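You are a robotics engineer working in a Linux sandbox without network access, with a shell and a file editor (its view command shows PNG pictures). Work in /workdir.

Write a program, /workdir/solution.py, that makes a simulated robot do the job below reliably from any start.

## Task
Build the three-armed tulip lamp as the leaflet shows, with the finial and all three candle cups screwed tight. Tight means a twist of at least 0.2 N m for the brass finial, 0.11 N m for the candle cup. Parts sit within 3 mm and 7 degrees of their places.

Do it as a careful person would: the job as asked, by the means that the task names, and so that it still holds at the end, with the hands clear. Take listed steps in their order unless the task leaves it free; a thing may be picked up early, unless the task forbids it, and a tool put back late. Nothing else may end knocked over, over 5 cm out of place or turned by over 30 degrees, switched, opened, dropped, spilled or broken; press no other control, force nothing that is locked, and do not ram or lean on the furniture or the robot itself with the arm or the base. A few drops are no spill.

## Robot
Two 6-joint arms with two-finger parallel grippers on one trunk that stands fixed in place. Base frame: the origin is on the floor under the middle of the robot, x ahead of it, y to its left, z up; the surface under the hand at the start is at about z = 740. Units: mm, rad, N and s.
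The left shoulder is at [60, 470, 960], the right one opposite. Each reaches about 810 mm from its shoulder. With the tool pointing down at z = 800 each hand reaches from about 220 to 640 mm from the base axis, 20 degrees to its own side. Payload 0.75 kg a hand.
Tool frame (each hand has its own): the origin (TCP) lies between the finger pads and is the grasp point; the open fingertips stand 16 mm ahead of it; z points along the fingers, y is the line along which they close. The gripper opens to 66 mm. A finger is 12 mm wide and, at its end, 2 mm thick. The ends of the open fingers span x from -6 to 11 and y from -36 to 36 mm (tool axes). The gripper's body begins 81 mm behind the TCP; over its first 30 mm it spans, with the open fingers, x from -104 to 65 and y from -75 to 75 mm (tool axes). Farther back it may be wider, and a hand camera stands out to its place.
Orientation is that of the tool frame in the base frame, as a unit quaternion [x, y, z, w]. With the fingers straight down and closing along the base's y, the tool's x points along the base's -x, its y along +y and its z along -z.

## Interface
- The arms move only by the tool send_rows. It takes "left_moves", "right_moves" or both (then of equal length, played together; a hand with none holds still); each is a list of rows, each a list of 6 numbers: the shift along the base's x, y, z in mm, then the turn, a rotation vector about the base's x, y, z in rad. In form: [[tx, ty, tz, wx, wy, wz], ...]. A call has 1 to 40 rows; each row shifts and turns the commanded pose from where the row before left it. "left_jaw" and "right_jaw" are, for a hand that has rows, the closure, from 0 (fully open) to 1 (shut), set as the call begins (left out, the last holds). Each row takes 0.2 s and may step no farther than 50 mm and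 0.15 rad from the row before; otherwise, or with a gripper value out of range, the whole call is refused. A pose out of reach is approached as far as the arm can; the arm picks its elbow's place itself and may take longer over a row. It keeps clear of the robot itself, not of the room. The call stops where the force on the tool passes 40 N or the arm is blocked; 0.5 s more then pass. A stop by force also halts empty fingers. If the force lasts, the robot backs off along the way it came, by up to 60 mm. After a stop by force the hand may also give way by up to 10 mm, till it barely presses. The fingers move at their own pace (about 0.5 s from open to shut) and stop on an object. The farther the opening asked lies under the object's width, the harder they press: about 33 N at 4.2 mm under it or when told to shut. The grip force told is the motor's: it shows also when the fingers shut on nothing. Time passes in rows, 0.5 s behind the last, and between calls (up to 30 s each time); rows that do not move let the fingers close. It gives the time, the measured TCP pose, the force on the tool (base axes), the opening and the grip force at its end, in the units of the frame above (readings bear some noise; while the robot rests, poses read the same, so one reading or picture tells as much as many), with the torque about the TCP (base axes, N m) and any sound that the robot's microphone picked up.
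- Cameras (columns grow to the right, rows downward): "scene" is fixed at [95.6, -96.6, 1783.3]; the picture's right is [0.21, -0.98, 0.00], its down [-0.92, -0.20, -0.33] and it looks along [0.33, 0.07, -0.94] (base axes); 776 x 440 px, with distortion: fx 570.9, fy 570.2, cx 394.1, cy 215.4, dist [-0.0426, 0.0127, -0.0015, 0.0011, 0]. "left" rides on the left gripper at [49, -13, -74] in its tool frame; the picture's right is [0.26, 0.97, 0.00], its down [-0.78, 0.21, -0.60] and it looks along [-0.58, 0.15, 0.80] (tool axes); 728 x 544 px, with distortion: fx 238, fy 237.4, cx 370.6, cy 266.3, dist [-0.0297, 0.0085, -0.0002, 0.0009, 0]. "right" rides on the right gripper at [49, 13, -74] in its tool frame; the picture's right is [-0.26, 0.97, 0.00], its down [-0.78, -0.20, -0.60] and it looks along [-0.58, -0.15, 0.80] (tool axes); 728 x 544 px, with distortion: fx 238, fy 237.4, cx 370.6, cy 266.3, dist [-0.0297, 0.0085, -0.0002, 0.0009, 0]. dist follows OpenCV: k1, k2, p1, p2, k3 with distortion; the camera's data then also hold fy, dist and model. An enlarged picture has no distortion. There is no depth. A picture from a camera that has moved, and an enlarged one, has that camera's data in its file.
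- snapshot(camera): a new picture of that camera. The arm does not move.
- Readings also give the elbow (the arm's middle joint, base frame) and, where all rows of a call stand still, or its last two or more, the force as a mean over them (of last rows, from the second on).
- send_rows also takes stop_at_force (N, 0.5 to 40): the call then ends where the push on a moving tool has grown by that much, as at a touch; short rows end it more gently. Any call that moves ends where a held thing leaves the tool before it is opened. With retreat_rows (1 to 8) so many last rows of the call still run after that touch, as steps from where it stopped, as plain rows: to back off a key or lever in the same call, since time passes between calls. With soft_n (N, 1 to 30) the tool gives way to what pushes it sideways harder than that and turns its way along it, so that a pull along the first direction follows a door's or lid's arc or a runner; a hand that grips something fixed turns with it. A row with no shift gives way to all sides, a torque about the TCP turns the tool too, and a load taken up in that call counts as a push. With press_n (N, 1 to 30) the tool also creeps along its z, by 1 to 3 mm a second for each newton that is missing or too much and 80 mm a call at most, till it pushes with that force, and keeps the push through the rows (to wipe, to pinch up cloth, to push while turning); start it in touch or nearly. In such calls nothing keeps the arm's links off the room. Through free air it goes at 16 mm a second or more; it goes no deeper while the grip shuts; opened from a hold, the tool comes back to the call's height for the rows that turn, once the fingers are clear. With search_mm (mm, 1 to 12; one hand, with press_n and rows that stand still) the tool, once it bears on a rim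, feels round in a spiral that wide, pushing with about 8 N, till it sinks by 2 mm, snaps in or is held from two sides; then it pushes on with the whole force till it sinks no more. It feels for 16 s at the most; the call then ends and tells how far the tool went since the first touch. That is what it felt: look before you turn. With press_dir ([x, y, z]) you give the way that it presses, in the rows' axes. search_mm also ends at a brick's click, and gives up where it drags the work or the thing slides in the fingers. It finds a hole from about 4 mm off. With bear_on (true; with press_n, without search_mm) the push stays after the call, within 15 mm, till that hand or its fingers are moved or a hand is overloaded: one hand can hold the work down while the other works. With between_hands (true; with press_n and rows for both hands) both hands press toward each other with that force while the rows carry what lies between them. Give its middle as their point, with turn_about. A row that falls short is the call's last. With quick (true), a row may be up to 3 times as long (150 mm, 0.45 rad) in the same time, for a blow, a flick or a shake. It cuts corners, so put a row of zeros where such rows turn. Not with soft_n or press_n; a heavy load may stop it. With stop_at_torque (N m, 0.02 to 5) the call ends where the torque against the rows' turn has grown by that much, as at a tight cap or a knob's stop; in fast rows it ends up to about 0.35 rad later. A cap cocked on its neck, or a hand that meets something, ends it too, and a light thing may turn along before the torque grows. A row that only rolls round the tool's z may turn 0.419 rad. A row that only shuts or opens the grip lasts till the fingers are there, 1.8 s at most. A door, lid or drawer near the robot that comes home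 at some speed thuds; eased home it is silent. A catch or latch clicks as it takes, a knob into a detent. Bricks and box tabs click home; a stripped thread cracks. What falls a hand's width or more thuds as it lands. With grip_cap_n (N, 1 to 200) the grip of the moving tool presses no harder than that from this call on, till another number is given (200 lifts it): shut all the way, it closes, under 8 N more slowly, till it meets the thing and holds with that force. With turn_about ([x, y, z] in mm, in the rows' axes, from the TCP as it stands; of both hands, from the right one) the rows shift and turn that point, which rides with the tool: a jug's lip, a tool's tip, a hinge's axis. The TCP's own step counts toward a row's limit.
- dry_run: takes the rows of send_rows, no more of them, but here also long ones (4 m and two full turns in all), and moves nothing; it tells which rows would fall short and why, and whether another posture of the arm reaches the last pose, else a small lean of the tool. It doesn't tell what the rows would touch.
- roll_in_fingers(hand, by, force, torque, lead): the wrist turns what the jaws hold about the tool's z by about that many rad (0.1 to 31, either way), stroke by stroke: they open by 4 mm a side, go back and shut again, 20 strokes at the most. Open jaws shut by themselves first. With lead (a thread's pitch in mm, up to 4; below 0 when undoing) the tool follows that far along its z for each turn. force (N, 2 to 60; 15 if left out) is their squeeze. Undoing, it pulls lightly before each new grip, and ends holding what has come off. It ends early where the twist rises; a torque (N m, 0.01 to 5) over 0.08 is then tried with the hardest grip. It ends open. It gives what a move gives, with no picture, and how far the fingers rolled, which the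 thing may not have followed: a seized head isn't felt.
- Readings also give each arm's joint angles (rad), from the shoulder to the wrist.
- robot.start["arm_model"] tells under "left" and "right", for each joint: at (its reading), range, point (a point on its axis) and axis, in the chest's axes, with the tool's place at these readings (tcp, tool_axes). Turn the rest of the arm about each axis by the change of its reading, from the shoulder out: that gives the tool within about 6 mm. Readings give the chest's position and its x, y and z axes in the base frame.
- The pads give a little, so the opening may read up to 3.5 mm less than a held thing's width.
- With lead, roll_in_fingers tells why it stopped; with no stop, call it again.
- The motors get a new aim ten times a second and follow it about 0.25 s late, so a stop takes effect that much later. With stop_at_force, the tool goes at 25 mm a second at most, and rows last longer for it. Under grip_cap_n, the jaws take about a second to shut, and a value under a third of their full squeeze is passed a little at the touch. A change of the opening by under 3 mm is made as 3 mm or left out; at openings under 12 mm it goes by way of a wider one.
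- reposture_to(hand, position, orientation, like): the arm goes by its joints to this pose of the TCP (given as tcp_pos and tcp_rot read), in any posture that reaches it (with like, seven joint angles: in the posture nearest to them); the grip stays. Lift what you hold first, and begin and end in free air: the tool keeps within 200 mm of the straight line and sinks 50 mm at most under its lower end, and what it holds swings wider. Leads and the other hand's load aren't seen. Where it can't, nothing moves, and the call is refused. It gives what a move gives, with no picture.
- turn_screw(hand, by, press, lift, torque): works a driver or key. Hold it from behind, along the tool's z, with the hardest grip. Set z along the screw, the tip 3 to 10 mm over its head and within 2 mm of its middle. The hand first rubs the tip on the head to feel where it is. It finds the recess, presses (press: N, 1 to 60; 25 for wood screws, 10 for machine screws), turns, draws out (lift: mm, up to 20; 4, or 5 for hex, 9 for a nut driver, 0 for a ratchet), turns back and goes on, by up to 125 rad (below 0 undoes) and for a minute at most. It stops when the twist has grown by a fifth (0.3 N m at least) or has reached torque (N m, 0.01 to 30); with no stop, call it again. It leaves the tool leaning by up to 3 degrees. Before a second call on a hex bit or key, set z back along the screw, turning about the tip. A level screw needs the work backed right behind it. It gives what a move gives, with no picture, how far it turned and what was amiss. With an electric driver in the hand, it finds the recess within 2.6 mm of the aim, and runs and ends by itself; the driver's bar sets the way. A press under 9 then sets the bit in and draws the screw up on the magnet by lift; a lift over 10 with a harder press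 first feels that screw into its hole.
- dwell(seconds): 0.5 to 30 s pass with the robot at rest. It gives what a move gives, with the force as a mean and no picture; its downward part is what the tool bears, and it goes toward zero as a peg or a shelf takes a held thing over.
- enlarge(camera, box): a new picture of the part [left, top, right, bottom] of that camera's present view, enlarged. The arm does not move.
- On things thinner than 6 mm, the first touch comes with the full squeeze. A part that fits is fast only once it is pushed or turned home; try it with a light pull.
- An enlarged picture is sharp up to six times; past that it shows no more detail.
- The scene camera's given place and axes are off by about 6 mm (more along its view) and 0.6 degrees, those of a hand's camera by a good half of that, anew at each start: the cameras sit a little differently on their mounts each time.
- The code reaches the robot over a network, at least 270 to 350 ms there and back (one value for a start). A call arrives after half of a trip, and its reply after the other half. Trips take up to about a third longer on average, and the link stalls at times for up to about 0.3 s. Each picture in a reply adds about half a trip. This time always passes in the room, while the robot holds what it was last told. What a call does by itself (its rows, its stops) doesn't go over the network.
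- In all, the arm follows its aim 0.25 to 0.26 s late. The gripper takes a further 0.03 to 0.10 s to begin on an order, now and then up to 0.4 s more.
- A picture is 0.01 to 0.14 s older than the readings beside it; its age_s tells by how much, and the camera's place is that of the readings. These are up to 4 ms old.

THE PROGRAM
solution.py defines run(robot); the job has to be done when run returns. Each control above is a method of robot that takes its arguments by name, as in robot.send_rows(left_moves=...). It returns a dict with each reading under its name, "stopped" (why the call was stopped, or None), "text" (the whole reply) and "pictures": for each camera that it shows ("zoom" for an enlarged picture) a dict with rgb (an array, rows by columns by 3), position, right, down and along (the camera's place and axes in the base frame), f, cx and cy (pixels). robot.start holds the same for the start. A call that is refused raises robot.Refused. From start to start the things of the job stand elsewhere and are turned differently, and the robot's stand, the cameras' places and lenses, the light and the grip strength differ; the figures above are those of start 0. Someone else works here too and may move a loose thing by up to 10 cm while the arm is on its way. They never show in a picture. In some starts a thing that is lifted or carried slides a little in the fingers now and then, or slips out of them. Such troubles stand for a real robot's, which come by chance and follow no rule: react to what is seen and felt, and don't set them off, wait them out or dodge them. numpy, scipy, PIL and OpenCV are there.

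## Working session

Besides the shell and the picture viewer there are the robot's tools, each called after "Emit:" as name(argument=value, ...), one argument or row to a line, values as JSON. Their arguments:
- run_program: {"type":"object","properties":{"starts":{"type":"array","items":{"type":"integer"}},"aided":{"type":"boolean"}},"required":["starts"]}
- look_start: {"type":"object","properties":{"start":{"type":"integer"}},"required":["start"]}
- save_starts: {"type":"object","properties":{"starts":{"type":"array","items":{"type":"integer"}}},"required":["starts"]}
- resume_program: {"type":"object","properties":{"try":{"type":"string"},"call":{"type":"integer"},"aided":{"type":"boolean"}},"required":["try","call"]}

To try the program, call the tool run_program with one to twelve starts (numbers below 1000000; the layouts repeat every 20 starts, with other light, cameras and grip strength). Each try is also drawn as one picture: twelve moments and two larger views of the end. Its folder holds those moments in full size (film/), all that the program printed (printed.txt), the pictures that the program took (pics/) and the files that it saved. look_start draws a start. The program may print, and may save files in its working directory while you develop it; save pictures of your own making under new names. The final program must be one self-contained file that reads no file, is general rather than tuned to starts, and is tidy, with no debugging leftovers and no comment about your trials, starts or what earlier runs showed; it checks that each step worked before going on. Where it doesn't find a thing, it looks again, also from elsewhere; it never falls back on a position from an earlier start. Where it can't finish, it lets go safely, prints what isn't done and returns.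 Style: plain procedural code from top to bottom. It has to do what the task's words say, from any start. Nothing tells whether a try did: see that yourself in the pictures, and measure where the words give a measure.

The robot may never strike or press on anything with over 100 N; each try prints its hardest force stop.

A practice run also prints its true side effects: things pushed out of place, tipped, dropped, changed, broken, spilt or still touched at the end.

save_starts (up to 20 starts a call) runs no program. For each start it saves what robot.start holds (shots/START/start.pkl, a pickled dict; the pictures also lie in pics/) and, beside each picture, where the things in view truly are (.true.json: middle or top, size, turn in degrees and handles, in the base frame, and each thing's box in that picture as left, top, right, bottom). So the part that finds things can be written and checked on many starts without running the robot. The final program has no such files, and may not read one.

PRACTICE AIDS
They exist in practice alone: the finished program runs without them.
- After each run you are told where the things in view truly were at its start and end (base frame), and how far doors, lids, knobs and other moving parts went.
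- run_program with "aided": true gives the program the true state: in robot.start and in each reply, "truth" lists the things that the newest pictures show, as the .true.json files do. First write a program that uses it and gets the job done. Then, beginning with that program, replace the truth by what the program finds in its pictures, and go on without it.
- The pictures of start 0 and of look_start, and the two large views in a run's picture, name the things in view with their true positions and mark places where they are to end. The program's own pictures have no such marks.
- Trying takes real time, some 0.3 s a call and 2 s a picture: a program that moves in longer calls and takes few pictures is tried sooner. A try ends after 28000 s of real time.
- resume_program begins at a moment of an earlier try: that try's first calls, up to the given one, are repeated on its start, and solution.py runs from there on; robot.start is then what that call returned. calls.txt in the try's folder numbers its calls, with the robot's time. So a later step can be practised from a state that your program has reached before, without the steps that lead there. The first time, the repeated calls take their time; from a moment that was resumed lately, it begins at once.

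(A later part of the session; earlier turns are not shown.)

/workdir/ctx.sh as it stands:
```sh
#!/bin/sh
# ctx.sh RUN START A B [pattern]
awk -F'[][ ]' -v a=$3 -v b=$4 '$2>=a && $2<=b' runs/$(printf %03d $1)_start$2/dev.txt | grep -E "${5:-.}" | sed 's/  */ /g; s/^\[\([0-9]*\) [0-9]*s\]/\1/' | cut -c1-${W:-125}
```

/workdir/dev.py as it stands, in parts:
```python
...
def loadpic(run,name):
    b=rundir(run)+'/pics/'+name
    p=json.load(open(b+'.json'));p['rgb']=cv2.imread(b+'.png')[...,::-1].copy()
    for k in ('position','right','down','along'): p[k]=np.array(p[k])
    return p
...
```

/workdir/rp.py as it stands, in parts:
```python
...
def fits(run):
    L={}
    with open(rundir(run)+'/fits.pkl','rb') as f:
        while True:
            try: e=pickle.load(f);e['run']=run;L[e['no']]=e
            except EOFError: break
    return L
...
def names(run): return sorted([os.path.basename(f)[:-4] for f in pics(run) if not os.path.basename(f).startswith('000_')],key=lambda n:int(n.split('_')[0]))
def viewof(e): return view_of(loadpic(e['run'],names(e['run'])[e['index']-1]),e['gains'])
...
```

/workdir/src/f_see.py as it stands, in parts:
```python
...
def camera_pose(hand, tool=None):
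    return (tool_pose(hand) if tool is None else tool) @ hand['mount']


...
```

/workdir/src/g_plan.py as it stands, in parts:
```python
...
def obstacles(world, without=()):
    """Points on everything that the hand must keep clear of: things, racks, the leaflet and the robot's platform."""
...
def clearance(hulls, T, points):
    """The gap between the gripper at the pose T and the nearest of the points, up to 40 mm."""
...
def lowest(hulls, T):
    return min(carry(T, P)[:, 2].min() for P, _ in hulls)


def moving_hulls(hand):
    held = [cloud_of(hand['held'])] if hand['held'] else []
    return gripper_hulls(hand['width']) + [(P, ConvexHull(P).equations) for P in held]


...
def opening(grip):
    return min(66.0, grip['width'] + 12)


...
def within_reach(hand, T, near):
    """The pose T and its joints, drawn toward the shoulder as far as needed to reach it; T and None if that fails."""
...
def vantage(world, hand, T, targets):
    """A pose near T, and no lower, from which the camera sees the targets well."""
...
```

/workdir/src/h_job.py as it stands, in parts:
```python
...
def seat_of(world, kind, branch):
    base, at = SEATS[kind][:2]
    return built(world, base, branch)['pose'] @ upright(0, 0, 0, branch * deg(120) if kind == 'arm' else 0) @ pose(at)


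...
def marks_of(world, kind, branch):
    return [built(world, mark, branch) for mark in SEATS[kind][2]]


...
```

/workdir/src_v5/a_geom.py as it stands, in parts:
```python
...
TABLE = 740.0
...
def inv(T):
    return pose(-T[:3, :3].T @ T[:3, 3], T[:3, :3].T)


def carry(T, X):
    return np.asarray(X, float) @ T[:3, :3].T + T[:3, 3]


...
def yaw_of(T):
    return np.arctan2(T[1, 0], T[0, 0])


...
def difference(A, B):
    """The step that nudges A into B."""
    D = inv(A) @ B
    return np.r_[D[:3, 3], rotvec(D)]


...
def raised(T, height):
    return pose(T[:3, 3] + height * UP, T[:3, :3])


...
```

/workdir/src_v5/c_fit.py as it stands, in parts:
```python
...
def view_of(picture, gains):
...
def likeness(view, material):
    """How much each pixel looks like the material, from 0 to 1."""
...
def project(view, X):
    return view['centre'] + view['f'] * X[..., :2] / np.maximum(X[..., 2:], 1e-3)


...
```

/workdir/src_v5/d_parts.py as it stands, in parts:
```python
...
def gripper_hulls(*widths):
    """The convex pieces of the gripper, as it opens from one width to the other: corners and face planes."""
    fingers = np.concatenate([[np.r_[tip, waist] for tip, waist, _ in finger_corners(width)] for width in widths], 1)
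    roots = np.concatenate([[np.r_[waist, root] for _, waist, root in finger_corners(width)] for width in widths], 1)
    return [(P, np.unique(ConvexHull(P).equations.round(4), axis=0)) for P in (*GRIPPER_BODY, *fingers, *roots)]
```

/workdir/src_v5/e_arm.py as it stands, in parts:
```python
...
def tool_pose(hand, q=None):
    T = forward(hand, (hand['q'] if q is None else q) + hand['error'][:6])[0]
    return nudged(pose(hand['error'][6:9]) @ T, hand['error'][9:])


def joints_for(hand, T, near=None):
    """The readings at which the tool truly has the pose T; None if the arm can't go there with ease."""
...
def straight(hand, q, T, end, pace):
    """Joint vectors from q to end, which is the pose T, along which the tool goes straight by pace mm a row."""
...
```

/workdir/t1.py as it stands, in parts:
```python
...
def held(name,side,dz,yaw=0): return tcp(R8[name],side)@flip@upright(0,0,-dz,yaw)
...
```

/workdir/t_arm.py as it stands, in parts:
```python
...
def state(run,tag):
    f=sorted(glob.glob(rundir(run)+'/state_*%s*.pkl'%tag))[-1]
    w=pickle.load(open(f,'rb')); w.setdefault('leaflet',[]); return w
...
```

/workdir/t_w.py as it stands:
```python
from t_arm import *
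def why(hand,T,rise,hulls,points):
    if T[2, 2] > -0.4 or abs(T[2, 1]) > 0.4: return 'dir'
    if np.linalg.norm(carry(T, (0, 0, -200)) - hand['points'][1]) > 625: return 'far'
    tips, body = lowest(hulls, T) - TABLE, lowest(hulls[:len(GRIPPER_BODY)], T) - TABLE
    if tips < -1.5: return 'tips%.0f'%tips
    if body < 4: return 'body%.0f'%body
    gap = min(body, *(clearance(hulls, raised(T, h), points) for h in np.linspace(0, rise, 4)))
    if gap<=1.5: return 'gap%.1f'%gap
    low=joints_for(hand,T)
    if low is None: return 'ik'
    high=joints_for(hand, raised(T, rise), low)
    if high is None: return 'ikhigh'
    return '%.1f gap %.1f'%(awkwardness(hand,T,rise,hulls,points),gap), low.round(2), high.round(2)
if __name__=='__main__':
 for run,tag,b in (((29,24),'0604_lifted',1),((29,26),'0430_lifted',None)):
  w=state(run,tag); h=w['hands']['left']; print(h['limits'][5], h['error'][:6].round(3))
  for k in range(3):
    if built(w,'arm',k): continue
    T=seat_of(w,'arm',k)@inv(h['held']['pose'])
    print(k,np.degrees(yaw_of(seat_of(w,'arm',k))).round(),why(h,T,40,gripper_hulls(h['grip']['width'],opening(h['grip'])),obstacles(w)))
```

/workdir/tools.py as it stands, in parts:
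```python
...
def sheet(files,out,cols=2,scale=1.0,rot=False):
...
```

```bash
cd /workdir && for s in 33 39 34 37 32 31 38; do echo == $s; grep -E -A3 "DROP|left the tool" runs/030_start$s/dev.txt | grep -E "DROP|TRUTH|left the" | sed 's/  */ /g' | cut -c1-90; done; grep -E "TRUTH.*finial" runs/030_start33/dev.txt | tail -2; grep -E "FOUND" runs/030_start3[79]/dev.txt | cut -c1-120 | tail -8; python3 - <<'EOF'
import cv2,glob
from tools import sheet
ims=[]
for s in (33,37,34,39):
    f=sorted(glob.glob('runs/030_start%d/film/*'%s)); print(f[-3:])
EOF
```

```text
== 33
[242 496s] DROP finial (244 -76 917)
[243 498s] TRUTH brass finial (131 -165 411) yaw -126.0 tilt 33
[244 499s] TRUTH brass finial (61 -226 58) yaw 90.0 tilt 92
== 39
[163 348s] DROP hub (237 -372 910)
[164 350s] TRUTH lamp hub (226 -388 759) yaw -85.0 tilt 9
[165 351s] TRUTH lamp hub (228 -385 756) yaw -85.0 tilt 0
[245 523s] DROP finial (259 -74 917)
[246 525s] TRUTH brass finial (192 -137 753) yaw 76.0 tilt 81
== 34
[479 988s] DROP arm (295 72 894)
[480 990s] TRUTH lamp arm (226 36 750) yaw 34.0 tilt 95
== 37
[448 960s] DROP arm (249 102 891)
[449 962s] TRUTH lamp arm (257 13 756) yaw 54.0 tilt 109
[450 963s] TRUTH lamp arm (258 13 756) yaw 53.0 tilt 101
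== 32
[603 1209s] DROP pan (371 24 951)
[604 1210s] TRUTH drip pan (373 23 753) yaw 163.0 tilt 0
[605 1213s] TRUTH drip pan (373 23 746) yaw 163.0 tilt 0
[1224 2472s] DROP shade (411 -65 1034)
[1225 2473s] TRUTH tulip shade (347 -116 771) yaw -60.0 tilt 82
[1226 2477s] TRUTH tulip shade (827 -221 768) yaw -10.0 tilt 89
== 31
[1189 2504s] DROP candle (479 239 879)
[1190 2505s] TRUTH short candle (524 241 763) yaw -86.0 tilt 116
[1312 2842s] REPLY stopped in row 8 (left hand): the held thing left the tool; the command
[1569 3406s] DROP shade (290 -136 1034)
[1570 3408s] TRUTH tulip shade (400 -123 787) yaw -85.0 tilt 101
[1571 3412s] TRUTH tulip shade (413 -121 768) yaw -84.0 tilt 89
== 38
[630 1329s] REPLY stopped in row 6 (right hand): the held thing left the tool; the command
[1012 2195s] DROP cup (347 -415 923)
[243 498s]       TRUTH brass finial (131 -165 411) yaw -126.0 tilt 33
[244 499s]       TRUTH brass finial (61 -226 58) yaw 90.0 tilt 92
runs/030_start39/dev.txt:[258 550s] FOUND finial (196 -143 754) lean 81 axis (0.46 0.88 0.16)
runs/030_start39/dev.txt:[272 597s] FOUND finial (195 -143 753) lean 81 axis (0.46 0.87 0.15)
runs/030_start39/dev.txt:[298 688s] FOUND finial (195 -143 753) lean 83 axis (0.46 0.88 0.12)
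runs/030_start39/dev.txt:[302 701s] FOUND finial (196 -143 754) lean 81 axis (0.45 0.88 0.16)
runs/030_start39/dev.txt:[315 748s] FOUND finial (195 -144 753) lean 81 axis (0.46 0.88 0.15)
runs/030_start39/dev.txt:[341 840s] FOUND finial (195 -143 753) lean 83 axis (0.46 0.88 0.12)
runs/030_start39/dev.txt:[345 854s] FOUND finial (196 -143 754) lean 81 axis (0.46 0.88 0.16)
runs/030_start39/dev.txt:[358 902s] FOUND finial (196 -144 753) lean 81 axis (0.46 0.88 0.16)
['runs/030_start33/film/09_1194s.png', 'runs/030_start33/film/10_1393s.png', 'runs/030_start33/film/11_1720s.png']
['runs/030_start37/film/09_2749s.png', 'runs/030_start37/film/10_3058s.png', 'runs/030_start37/film/11_3416s.png']
['runs/030_start34/film/09_1504s.png', 'runs/030_start34/film/10_1861s.png', 'runs/030_start34/film/11_2228s.png']
['runs/030_start39/film/09_688s.png', 'runs/030_start39/film/10_809s.png', 'runs/030_start39/film/11_934s.png']
```

```bash
cd /workdir && cat > t_w3.py <<'EOF'
from t_w import *
import rp
rp.permitted=lambda h,T:True
rp.follow=lambda *a:print('ok')
w=state((30,30),'0419_lifted'); h=w['hands']['left']; held=h['held']
for b in range(3): print(b,np.degrees(yaw_of(seat_of(w,'arm',b))).round())
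b=1
marks=marks_of(w,'arm',b)
T0=raised(seat_of(w,'arm',b)@inv(held['pose']),41)
T=vantage(w,h,T0,marks); print(T0[:3,3],T[:3,3],joints_for(h,T),joints_for(h,T0))
pts,hulls=obstacles(w),moving_hulls(h); start=tool_pose(h); end=joints_for(h,T)
print(clearance(hulls,start,pts),clearance(hulls,T,pts))
level=max(start[2,3],T[2,3],*(TABLE + 115 + at[2, 3] - lowest(hulls, at) for at in (start, T))); print(level)
for z in np.arange(level,1130,18):
    up,over=within_reach(h,raised(start,z-start[2,3]),h['q']),within_reach(h,raised(T,z-T[2,3]),end)
    if up[1] is None or over[1] is None: print(z,'none'); continue
    path=[h['q']]
    for at,q in (up,over,(T,end)):
        if abs(q-path[-1]).max()>0.003: path+=straight(h,path[-1],at,q,18)
    g=[clearance(hulls,tool_pose(h,q),pts) for q in path]; k=np.argmin(g)
    print(z.round(),over[0][:3,3].round(),round(min(g),1),tool_pose(h,path[k])[:3,3].round(),k,len(path))
EOF
python3 t_w3.py; W=100 ./ctx.sh 30 30 1 116 "confirm z[2-9]|TROUBLE|REPLY" | awk '{print $1,$4,$7}' | tr '\n' ';' | cut -c1-1500
```

```text
0 130.0
1 -110.0
2 10.0
[262.155 -73.412 907.11 ] [238.615 -64.995 907.11 ] [ 1.222  0.844  0.75   0.069  1.58  -0.689] [ 1.189  0.972  0.505  0.069  1.697 -0.723]
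16.00129141439845 13.046707545889314
907.1101270215049
907.0 [239. -65. 907.] 9.0 [240. -51. 907.] 23 27
925.0 [239. -65. 925.] 13.0 [239. -65. 907.] 32 33
943.0 [239. -65. 943.] 13.0 [239. -65. 907.] 36 37
961.0 [239. -65. 961.] 13.0 [239. -65. 907.] 40 41
979.0 [237. -59. 979.] 13.0 [239. -65. 907.] 42 43
997.0 [234. -51. 997.] 13.0 [239. -65. 907.] 43 44
1015.0 [ 229.  -37. 1015.] 13.0 [239. -65. 907.] 42 43
1033.0 [ 229.  -37. 1033.] 13.0 [239. -65. 907.] 46 47
1051.0 [ 223.  -18. 1051.] 13.0 [239. -65. 907.] 47 48
1069.0 [ 223.  -18. 1069.] 13.0 [239. -65. 907.] 51 52
1087.0 [ 213.   11. 1087.] 13.0 [239. -65. 907.] 52 53
1105.0 [ 213.   11. 1105.] 13.0 [239. -65. 907.] 54 55
1123.0 [ 201.   49. 1123.] 13.0 [239. -65. 907.] 54 55
7 arm sh0.84;7 arm sh0.82;8 arm sh0.79;8 arm sh0.27;9 arm sh0.13;10 pan sh0.87;11 pan sh0.88;12 pan sh0.13;13 pan sh0.91;14 candle sh0.12;15 candle sh0.17;16 candle sh0.12;17 candle sh0.44;20 arm sh0.83;20 arm sh0.80;21 candle sh0.16;22 candle sh0.20;23 candle sh0.34;26 candle sh0.16;27 candle sh0.16;28 candle sh0.15;29 candle sh0.26;30 candle sh0.14;31 candle sh0.11;32 candle sh0.16;33 candle sh0.22;34 candle sh0.12;35 candle sh0.19;36 candle sh0.13;37 candle sh0.12;38 candle sh0.28;39 candle sh0.27;40 candle sh0.10;41 candle sh0.13;42 candle sh0.10;43 candle sh0.74;46 candle sh0.08;47 candle sh0.08;48 candle sh0.05;49 candle sh0.04;50 candle sh0.14;51 candle sh0.11;52 candle sh0.65;55 candle sh0.20;56 candle sh0.09;57 candle sh0.02;58 candle sh0.09;59 candle sh0.15;60 candle sh0.26;61 candle sh0.19;62 candle sh0.10;63 candle sh0.10;64 candle sh0.06;65 candle sh0.02;66 candle sh0.29;67 candle sh0.28;68 candle sh0.08;69 candle sh0.16;70 candle sh0.27;73 candle sh0.14;74 candle sh0.16;75 candle sh0.03;78 candle sh0.08;79 candle sh0.10;80 candle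 sh0.10;83 candle sh0.14;84 candle sh0.20;85 candle sh0.11;86 candle sh0.14;87 candle sh0.11;88 candle sh0.51;97 cup sh0.12;98 finial sh0.19;98 hub sh0.12;99 foot sh0.71;99 cup sh0.19;100 cup sh0.81;100 finial sh0.21;101 cup sh0.84;101 finial sh0.22;102 bead sh0.57;103 shade sh0.55;106 finial sh0.25;106 hub sh0.69;106 hub sh0.69;107 cup sh0.81;107 finial sh0.28;108 finial sh0.69;109 shade sh0.60;110 shade sh0.62;
```

```bash
cd /workdir && grep -E "candle loose|SITE" runs/030_start3[07]/dev.txt | head -8 | cut -c1-130; cat > t_c.py <<'EOF'
from rp import *
ims=[]
for run in ((30,30),(30,37)):
    F=fits(run); g=F[1]['gains']; print(g)
    idx=sorted({e['index'] for e in F.values() if e['label'].split()[3]=='z1.0' and e['kind']=='candle' and e['who']=='confirm'})[:3]
    for i in idx:
        v=view_of(loadpic(run,names(run)[i-1]),g)
        im=np.clip(v['image'][...,::-1],0,255).astype(np.uint8); lk=(likeness(v,'wax')*255).astype(np.uint8)
        ims.append(np.vstack([im[::-1,::-1],cv2.cvtColor(lk[::-1,::-1],cv2.COLOR_GRAY2BGR)]))
sheet(ims[:2]+ims[3:5],'v/a.png',4,0.65)
EOF
python3 t_c.py
```

```text
runs/030_start30/dev.txt:[116 242s] candle loose (537.5 78.7 782.2) z 745.0 yaw 0 lean 0.3
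runs/030_start30/dev.txt:[116 242s] candle loose (534.2 199.0 782.4) z 745.2 yaw 0 lean 0.2
runs/030_start30/dev.txt:[116 242s] candle loose (546.1 138.6 782.2) z 745.1 yaw 0 lean 0.4
runs/030_start30/dev.txt:[116 242s] SITE (265.00 -35.00 0.26) leaflet ['(573 -9 549 444)']
runs/030_start30/dev.txt:[1164 3159s] candle loose (531.1 77.9 782.4) z 745.2 yaw 0 lean 0.2
runs/030_start30/dev.txt:[1164 3159s] candle loose (528.7 198.0 782.8) z 745.6 yaw 0 lean 0.1
runs/030_start30/dev.txt:[1164 3159s] candle loose (530.1 137.9 782.5) z 745.3 yaw -0 lean 0.2
runs/030_start37/dev.txt:[99 234s] candle loose (526.9 185.4 782.0) z 744.8 yaw 0 lean 0.4
[1.19  1.197 1.188]
[1.07  1.158 1.244]
```

View /workdir/v/a.png

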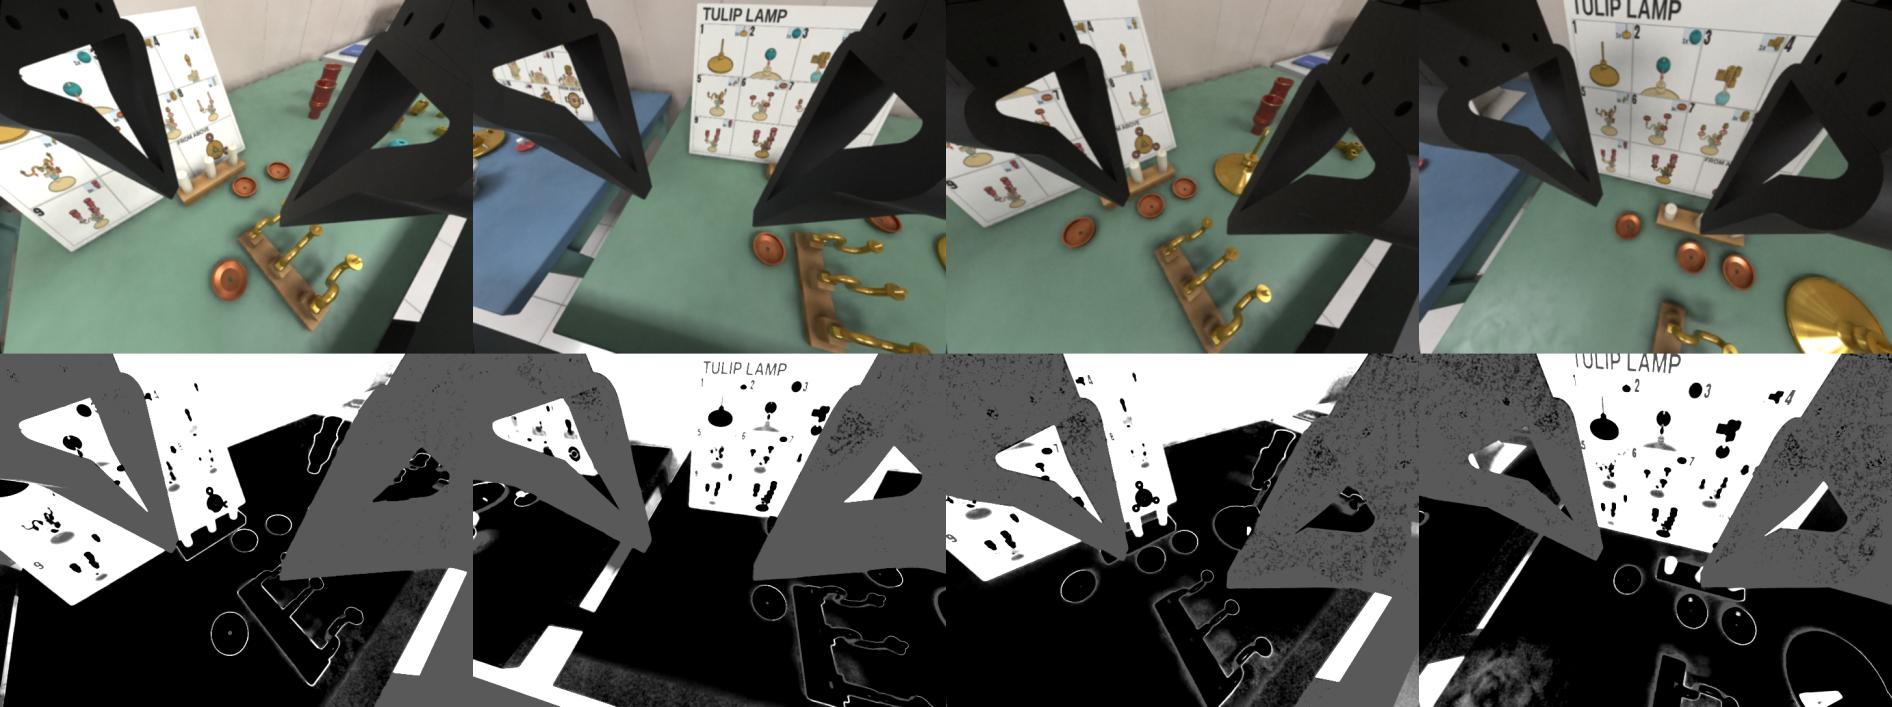

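```bash
cd /workdir && for f in runs/026_start*/dev.txt runs/029_start*/dev.txt runs/030_start*/dev.txt; do echo "$(echo $f | cut -c6-16) $(grep SITE $f | sed 's/.*leaflet//') $(grep -m1 'candle loose' $f | cut -d'(' -f2 | cut -d' ' -f1)"; done; cat t_leaf3.py
```

```text
026_start13  ['(578 -54 649 393)'] 533.3
026_start14  ['(636 -76 667 373)'] 535.1
026_start15  ['(555 2 568 723)'] 526.2
026_start16  ['(656 -51 601 393)'] 527.6
026_start18  ['(616 -178 624 278)'] 528.6
026_start19  ['(652 -90 567 347)'] 531.4
026_start21  ['(635 -417 613 217)'] 540.6
026_start3/  ['(517 -0 508 472)'] 480.4
029_start24  ['(645 -81 653 369)'] 525.2
029_start25  ['(580 -137 642 307)'] 535.4
029_start26  ['(537 -192 609 263)'] 474.0
029_start27  ['(637 -185 606 264)'] 528.8
029_start28  ['(604 -114 596 330)'] 625.4
029_start29  ['(595 -167 563 281)'] 479.8
029_start35  ['(555 5 568 711)'] 528.8
029_start36  ['(654 -51 600 393)'] 527.2
030_start30  ['(573 -9 549 444)'] 537.5
030_start31  ['(536 -175 551 275)'] 480.5
030_start32  ['(611 -169 533 278)'] 475.9
030_start33  ['(585 -47 655 393)'] 538.8
030_start34  ['(637 -76 661 369)'] 531.7
030_start37  ['(584 -3 596 651)'] 526.9
030_start38  ['(612 -174 620 278)'] 528.0
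030_start39  ['(652 -99 566 348)'] 530.2
from rp import *
import time
ims=[]
for run in [(25,1),(25,4),(25,8)]:
    done=set()
    for e in fits(run).values():
        n=int(e['label'].split()[0])
        hand=e['scene'][1]
        if n>85 or hand['side']!='left' or e['index'] in done: continue
        v=viewof(e)
        if v['f']>260: continue
        done.add(e['index'])
        cam=camera_pose(hand); t=time.time()
        P=find_leaflet(v,cam)
        low=None if P is None else P[P[:,2]<TABLE+1]
        print(run,n,tool_pose(hand)[:3,3].round(),None if P is None else (low[0,:2].round(),low[-1,:2].round()),'%.1fs'%(time.time()-t))
        im=np.clip(v['image'][...,::-1],0,255).astype(np.uint8).copy()
        if P is not None:
            for u,w in project(v,carry(inv(cam),low)): cv2.circle(im,(int(u),int(w)),3,(0,0,255),-1)
        im=np.ascontiguousarray(im[::-1,::-1]); cv2.putText(im,'%s %d'%(run,n),(5,25),0,0.8,(0,255,255),2); ims.append(im)
sheet(ims[:15],'v/a.png',5,0.45)
```

```bash
cd /workdir && cat > t_leaf4.py <<'EOF'
from rp import *
from t_arm import state
ims=[]
for run in [(30,30),(29,35),(26,3),(30,37)]:
    w=state(run,'survey'); P=w['leaflet'][0]; low=P[P[:,2]<TABLE+1]; done=set(); got=[]
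    for e in fits(run).values():
        n=int(e['label'].split()[0]); hand=e['scene'][1]
        if hand['side']!='left' or e['index'] in done or e['label'].split()[3]!='z1.0' or e['kind']!='candle' or e['who']!='review': continue
        done.add(e['index']); got.append((np.linalg.norm(camera_pose(hand)[:3,3]-(480,200,980)),n,e))
    for _,n,e in sorted(got,key=lambda g:g[0])[:2]:
        v=viewof(e); cam=camera_pose(e['scene'][1])
        im=np.clip(v['image'][...,::-1],0,255).astype(np.uint8).copy()
        for u,x in project(v,carry(inv(cam),low)): cv2.circle(im,(int(u),int(x)),3,(0,0,255),-1)
        im=np.ascontiguousarray(im[::-1,::-1]); cv2.putText(im,'%s %d'%(run,n),(5,25),0,0.8,(0,255,255),2); ims.append(im)
sheet(ims,'v/a.png',4,0.6)
EOF
python3 t_leaf4.py
```

```text
(no output)
```

View /workdir/v/a.png

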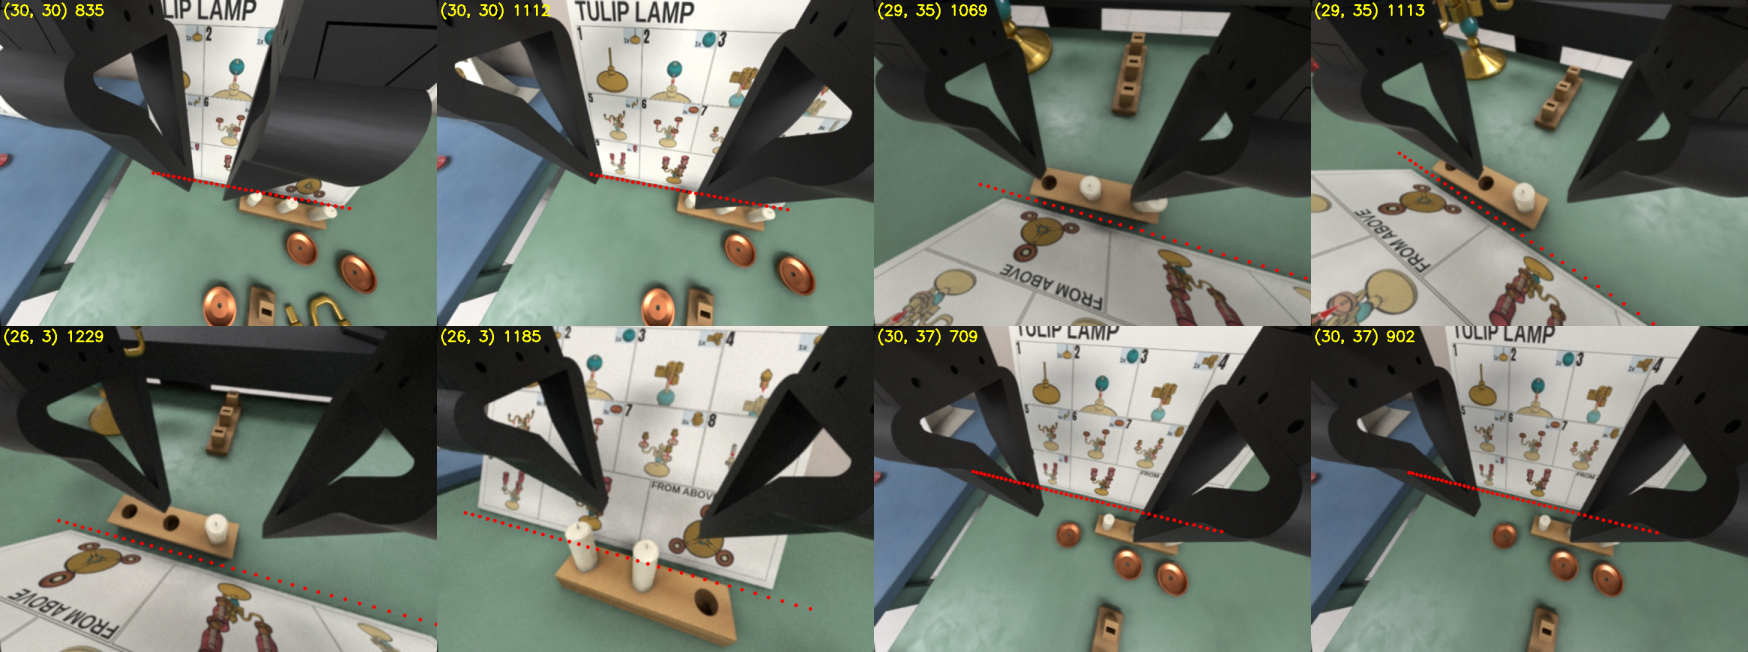

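```bash
cd /workdir && cat > t_w4.py <<'EOF'
from t_w import *
for tag in ('0783_lifted',):
  import glob; print([f[-24:] for f in sorted(glob.glob('runs/030_start30/state_07*'))])
  w=state((30,30),'078*_lifted'); h=w['hands']['right']
  T=seat_of(w,'arm',0)@inv(h['held']['pose']); print(T[2,:3], (seat_of(w,'arm',0)@h['grip']['pose'])[2,:3], difference(inv(h['grip']['pose']),h['held']['pose']))
  print(why(h,T,40,gripper_hulls(h['grip']['width'],opening(h['grip'])),obstacles(w)))
EOF
python3 t_w4.py;  W=135 ./ctx.sh 30 30 880 896 | grep -v "fit#" | head -30
```

```text
['tate_0735_lifted_arm.pkl', 'tate_0783_lifted_arm.pkl', '/state_0783_recover1.pkl', '/state_0794_recover2.pkl']
[-0.786  0.323 -0.528] [-0.793  0.261 -0.551] [ 0.186 -0.948 -0.955  0.015  0.065  0.004]
('inf gap 6.4', array([ 1.4 ,  0.37,  2.17, -2.29,  0.52,  2.96]), array([ 1.4 ,  0.26,  2.16, -2.11,  0.45,  2.75]))
880 TRUTH lamp arm (233 0 868) yaw 130.0 tilt 1
880 move r 3 touch (232.6 -7.8 877.1) miss (0.91 -0.36 0.53)(2 -4 -6) F (-0 2 4)
881 TRUTH lamp arm (233 0 862) yaw 129.0 tilt 1
881 move r 3 touch (232.6 -7.8 871.6) miss (1.46 -0.42 1.52)(4 -5 -4) F (-1 -2 5)
882 TRUTH lamp arm (233 0 857) yaw 129.0 tilt 1
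882 move r 3 touch (232.6 -7.8 866.1) miss (1.12 -1.05 0.76)(1 -4 -8) F (-2 2 5)
883 move r 3 touch (232.6 -7.8 860.6) miss (1.19 -1.42 -2.84)(-7 0 -5) F (-1 0 7)
884 move r 3 touch (232.6 -7.8 855.1) miss (0.50 -2.11 -8.04)(-18 6 -5) F (-3 -5 11)
885 TRUTH lamp arm (235 3 855) yaw 126.0 tilt 1
885 TRUTH lamp arm (246 -100 854) yaw -114.0 tilt 0
885 TRUTH lamp arm (329 -39 854) yaw 6.0 tilt 1
885 move r 5 touch (232.6 -7.8 849.6) miss (-0.72 -3.35 -12.97)(-30 14 -6) F (-5 -11 15)
886 REACHED arm 0 0.9 True (2.10 -2.29 0.59)(-22 -11 4)
889 TRUTH lamp arm (127 78 600) yaw -102.0 tilt 74
889 move r 9 free (232.1 -3.3 920.1) miss (-0.91 0.32 0.44)(4 -1 2) F (-2 0 -6)
890 TRUTH lamp arm (269 223 20) yaw 139.0 tilt 56
891 TRUTH lamp arm (269 217 7) yaw 143.0 tilt 83
891 dry every row 
892 move r 3 free (233.0 -2.5 926.1) miss (-1.07 0.81 0.38)(0 3 5) F (-1 -1 -7)
894 dry every row 
895 move r 25 free (236.2 5.0 923.0) miss (0.09 -0.59 -2.00)(-3 9 3) F (0 3 6)
896 BUILT arm 0 False None (0.04 0.00 0.00)(0 0 0)
896 TROUBLE the arm is not seen in its place
```

```bash
cd /workdir; ls; wc -l src/*.py; cat build.sh
```

```text
build.sh
ctx.sh
dev.py
e1.py
e2.py
e_tmp.py
ed.py
ev.sh
lag.py
mkres.py
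models.py
pics
reg.py
rp.py
runs
s2.py
sf.py
shots
show_layouts.py
solution.py
src
src_v1
src_v2
src_v3
src_v4
src_v5
start0
t1.py
t10.py
t11.py
t12.py
t2.py
t20.py
t21.py
t22.py
t23.py
t24.py
t25.py
t26.py
t3.py
t4.py
t5.py
t6.py
t7.py
t8.py
t9.py
t_arm.py
t_arm2.py
t_arm3.py
t_c.py
t_conf.py
t_hub.py
t_leaf.py
t_leaf2.py
t_leaf3.py
t_leaf4.py
t_prof.py
t_re.py
t_tq.py
t_w.py
t_w2.py
t_w3.py
t_w4.py
tools.py
tq.py
v
wq.py
   107 src/a_geom.py
   161 src/b_shapes.py
   101 src/base0.py
   197 src/c_fit.py
   157 src/c_fit_old.py
   139 src/d_parts.py
   233 src/e_arm.py
    22 src/exp1.py
    14 src/exp2.py
    25 src/exp3.py
    23 src/exp4.py
    68 src/exp5.py
    58 src/exp6.py
    12 src/exp7.py
   342 src/f_see.py
   195 src/g_plan.py
   757 src/h_job.py
    21 src/logwrap.py
    29 src/resume_state.py
    47 src/x1.py
    52 src/x2.py
    22 src/x3.py
     2 src/x4.py
    49 src/x5.py
    21 src/x6.py
    22 src/x7.py
   137 src/z_dev.py
  3013 total
#!/bin/bash
# usage: build.sh [final]
cd /workdir/src
cat a_geom.py b_shapes.py c_fit.py d_parts.py e_arm.py f_see.py g_plan.py h_job.py > ../solution.py
if [ "$1" != final ]; then cat z_dev.py $1 >> ../solution.py; fi
cd .. && python3 -c "import solution" && rm -rf __pycache__ && wc -l solution.py
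```

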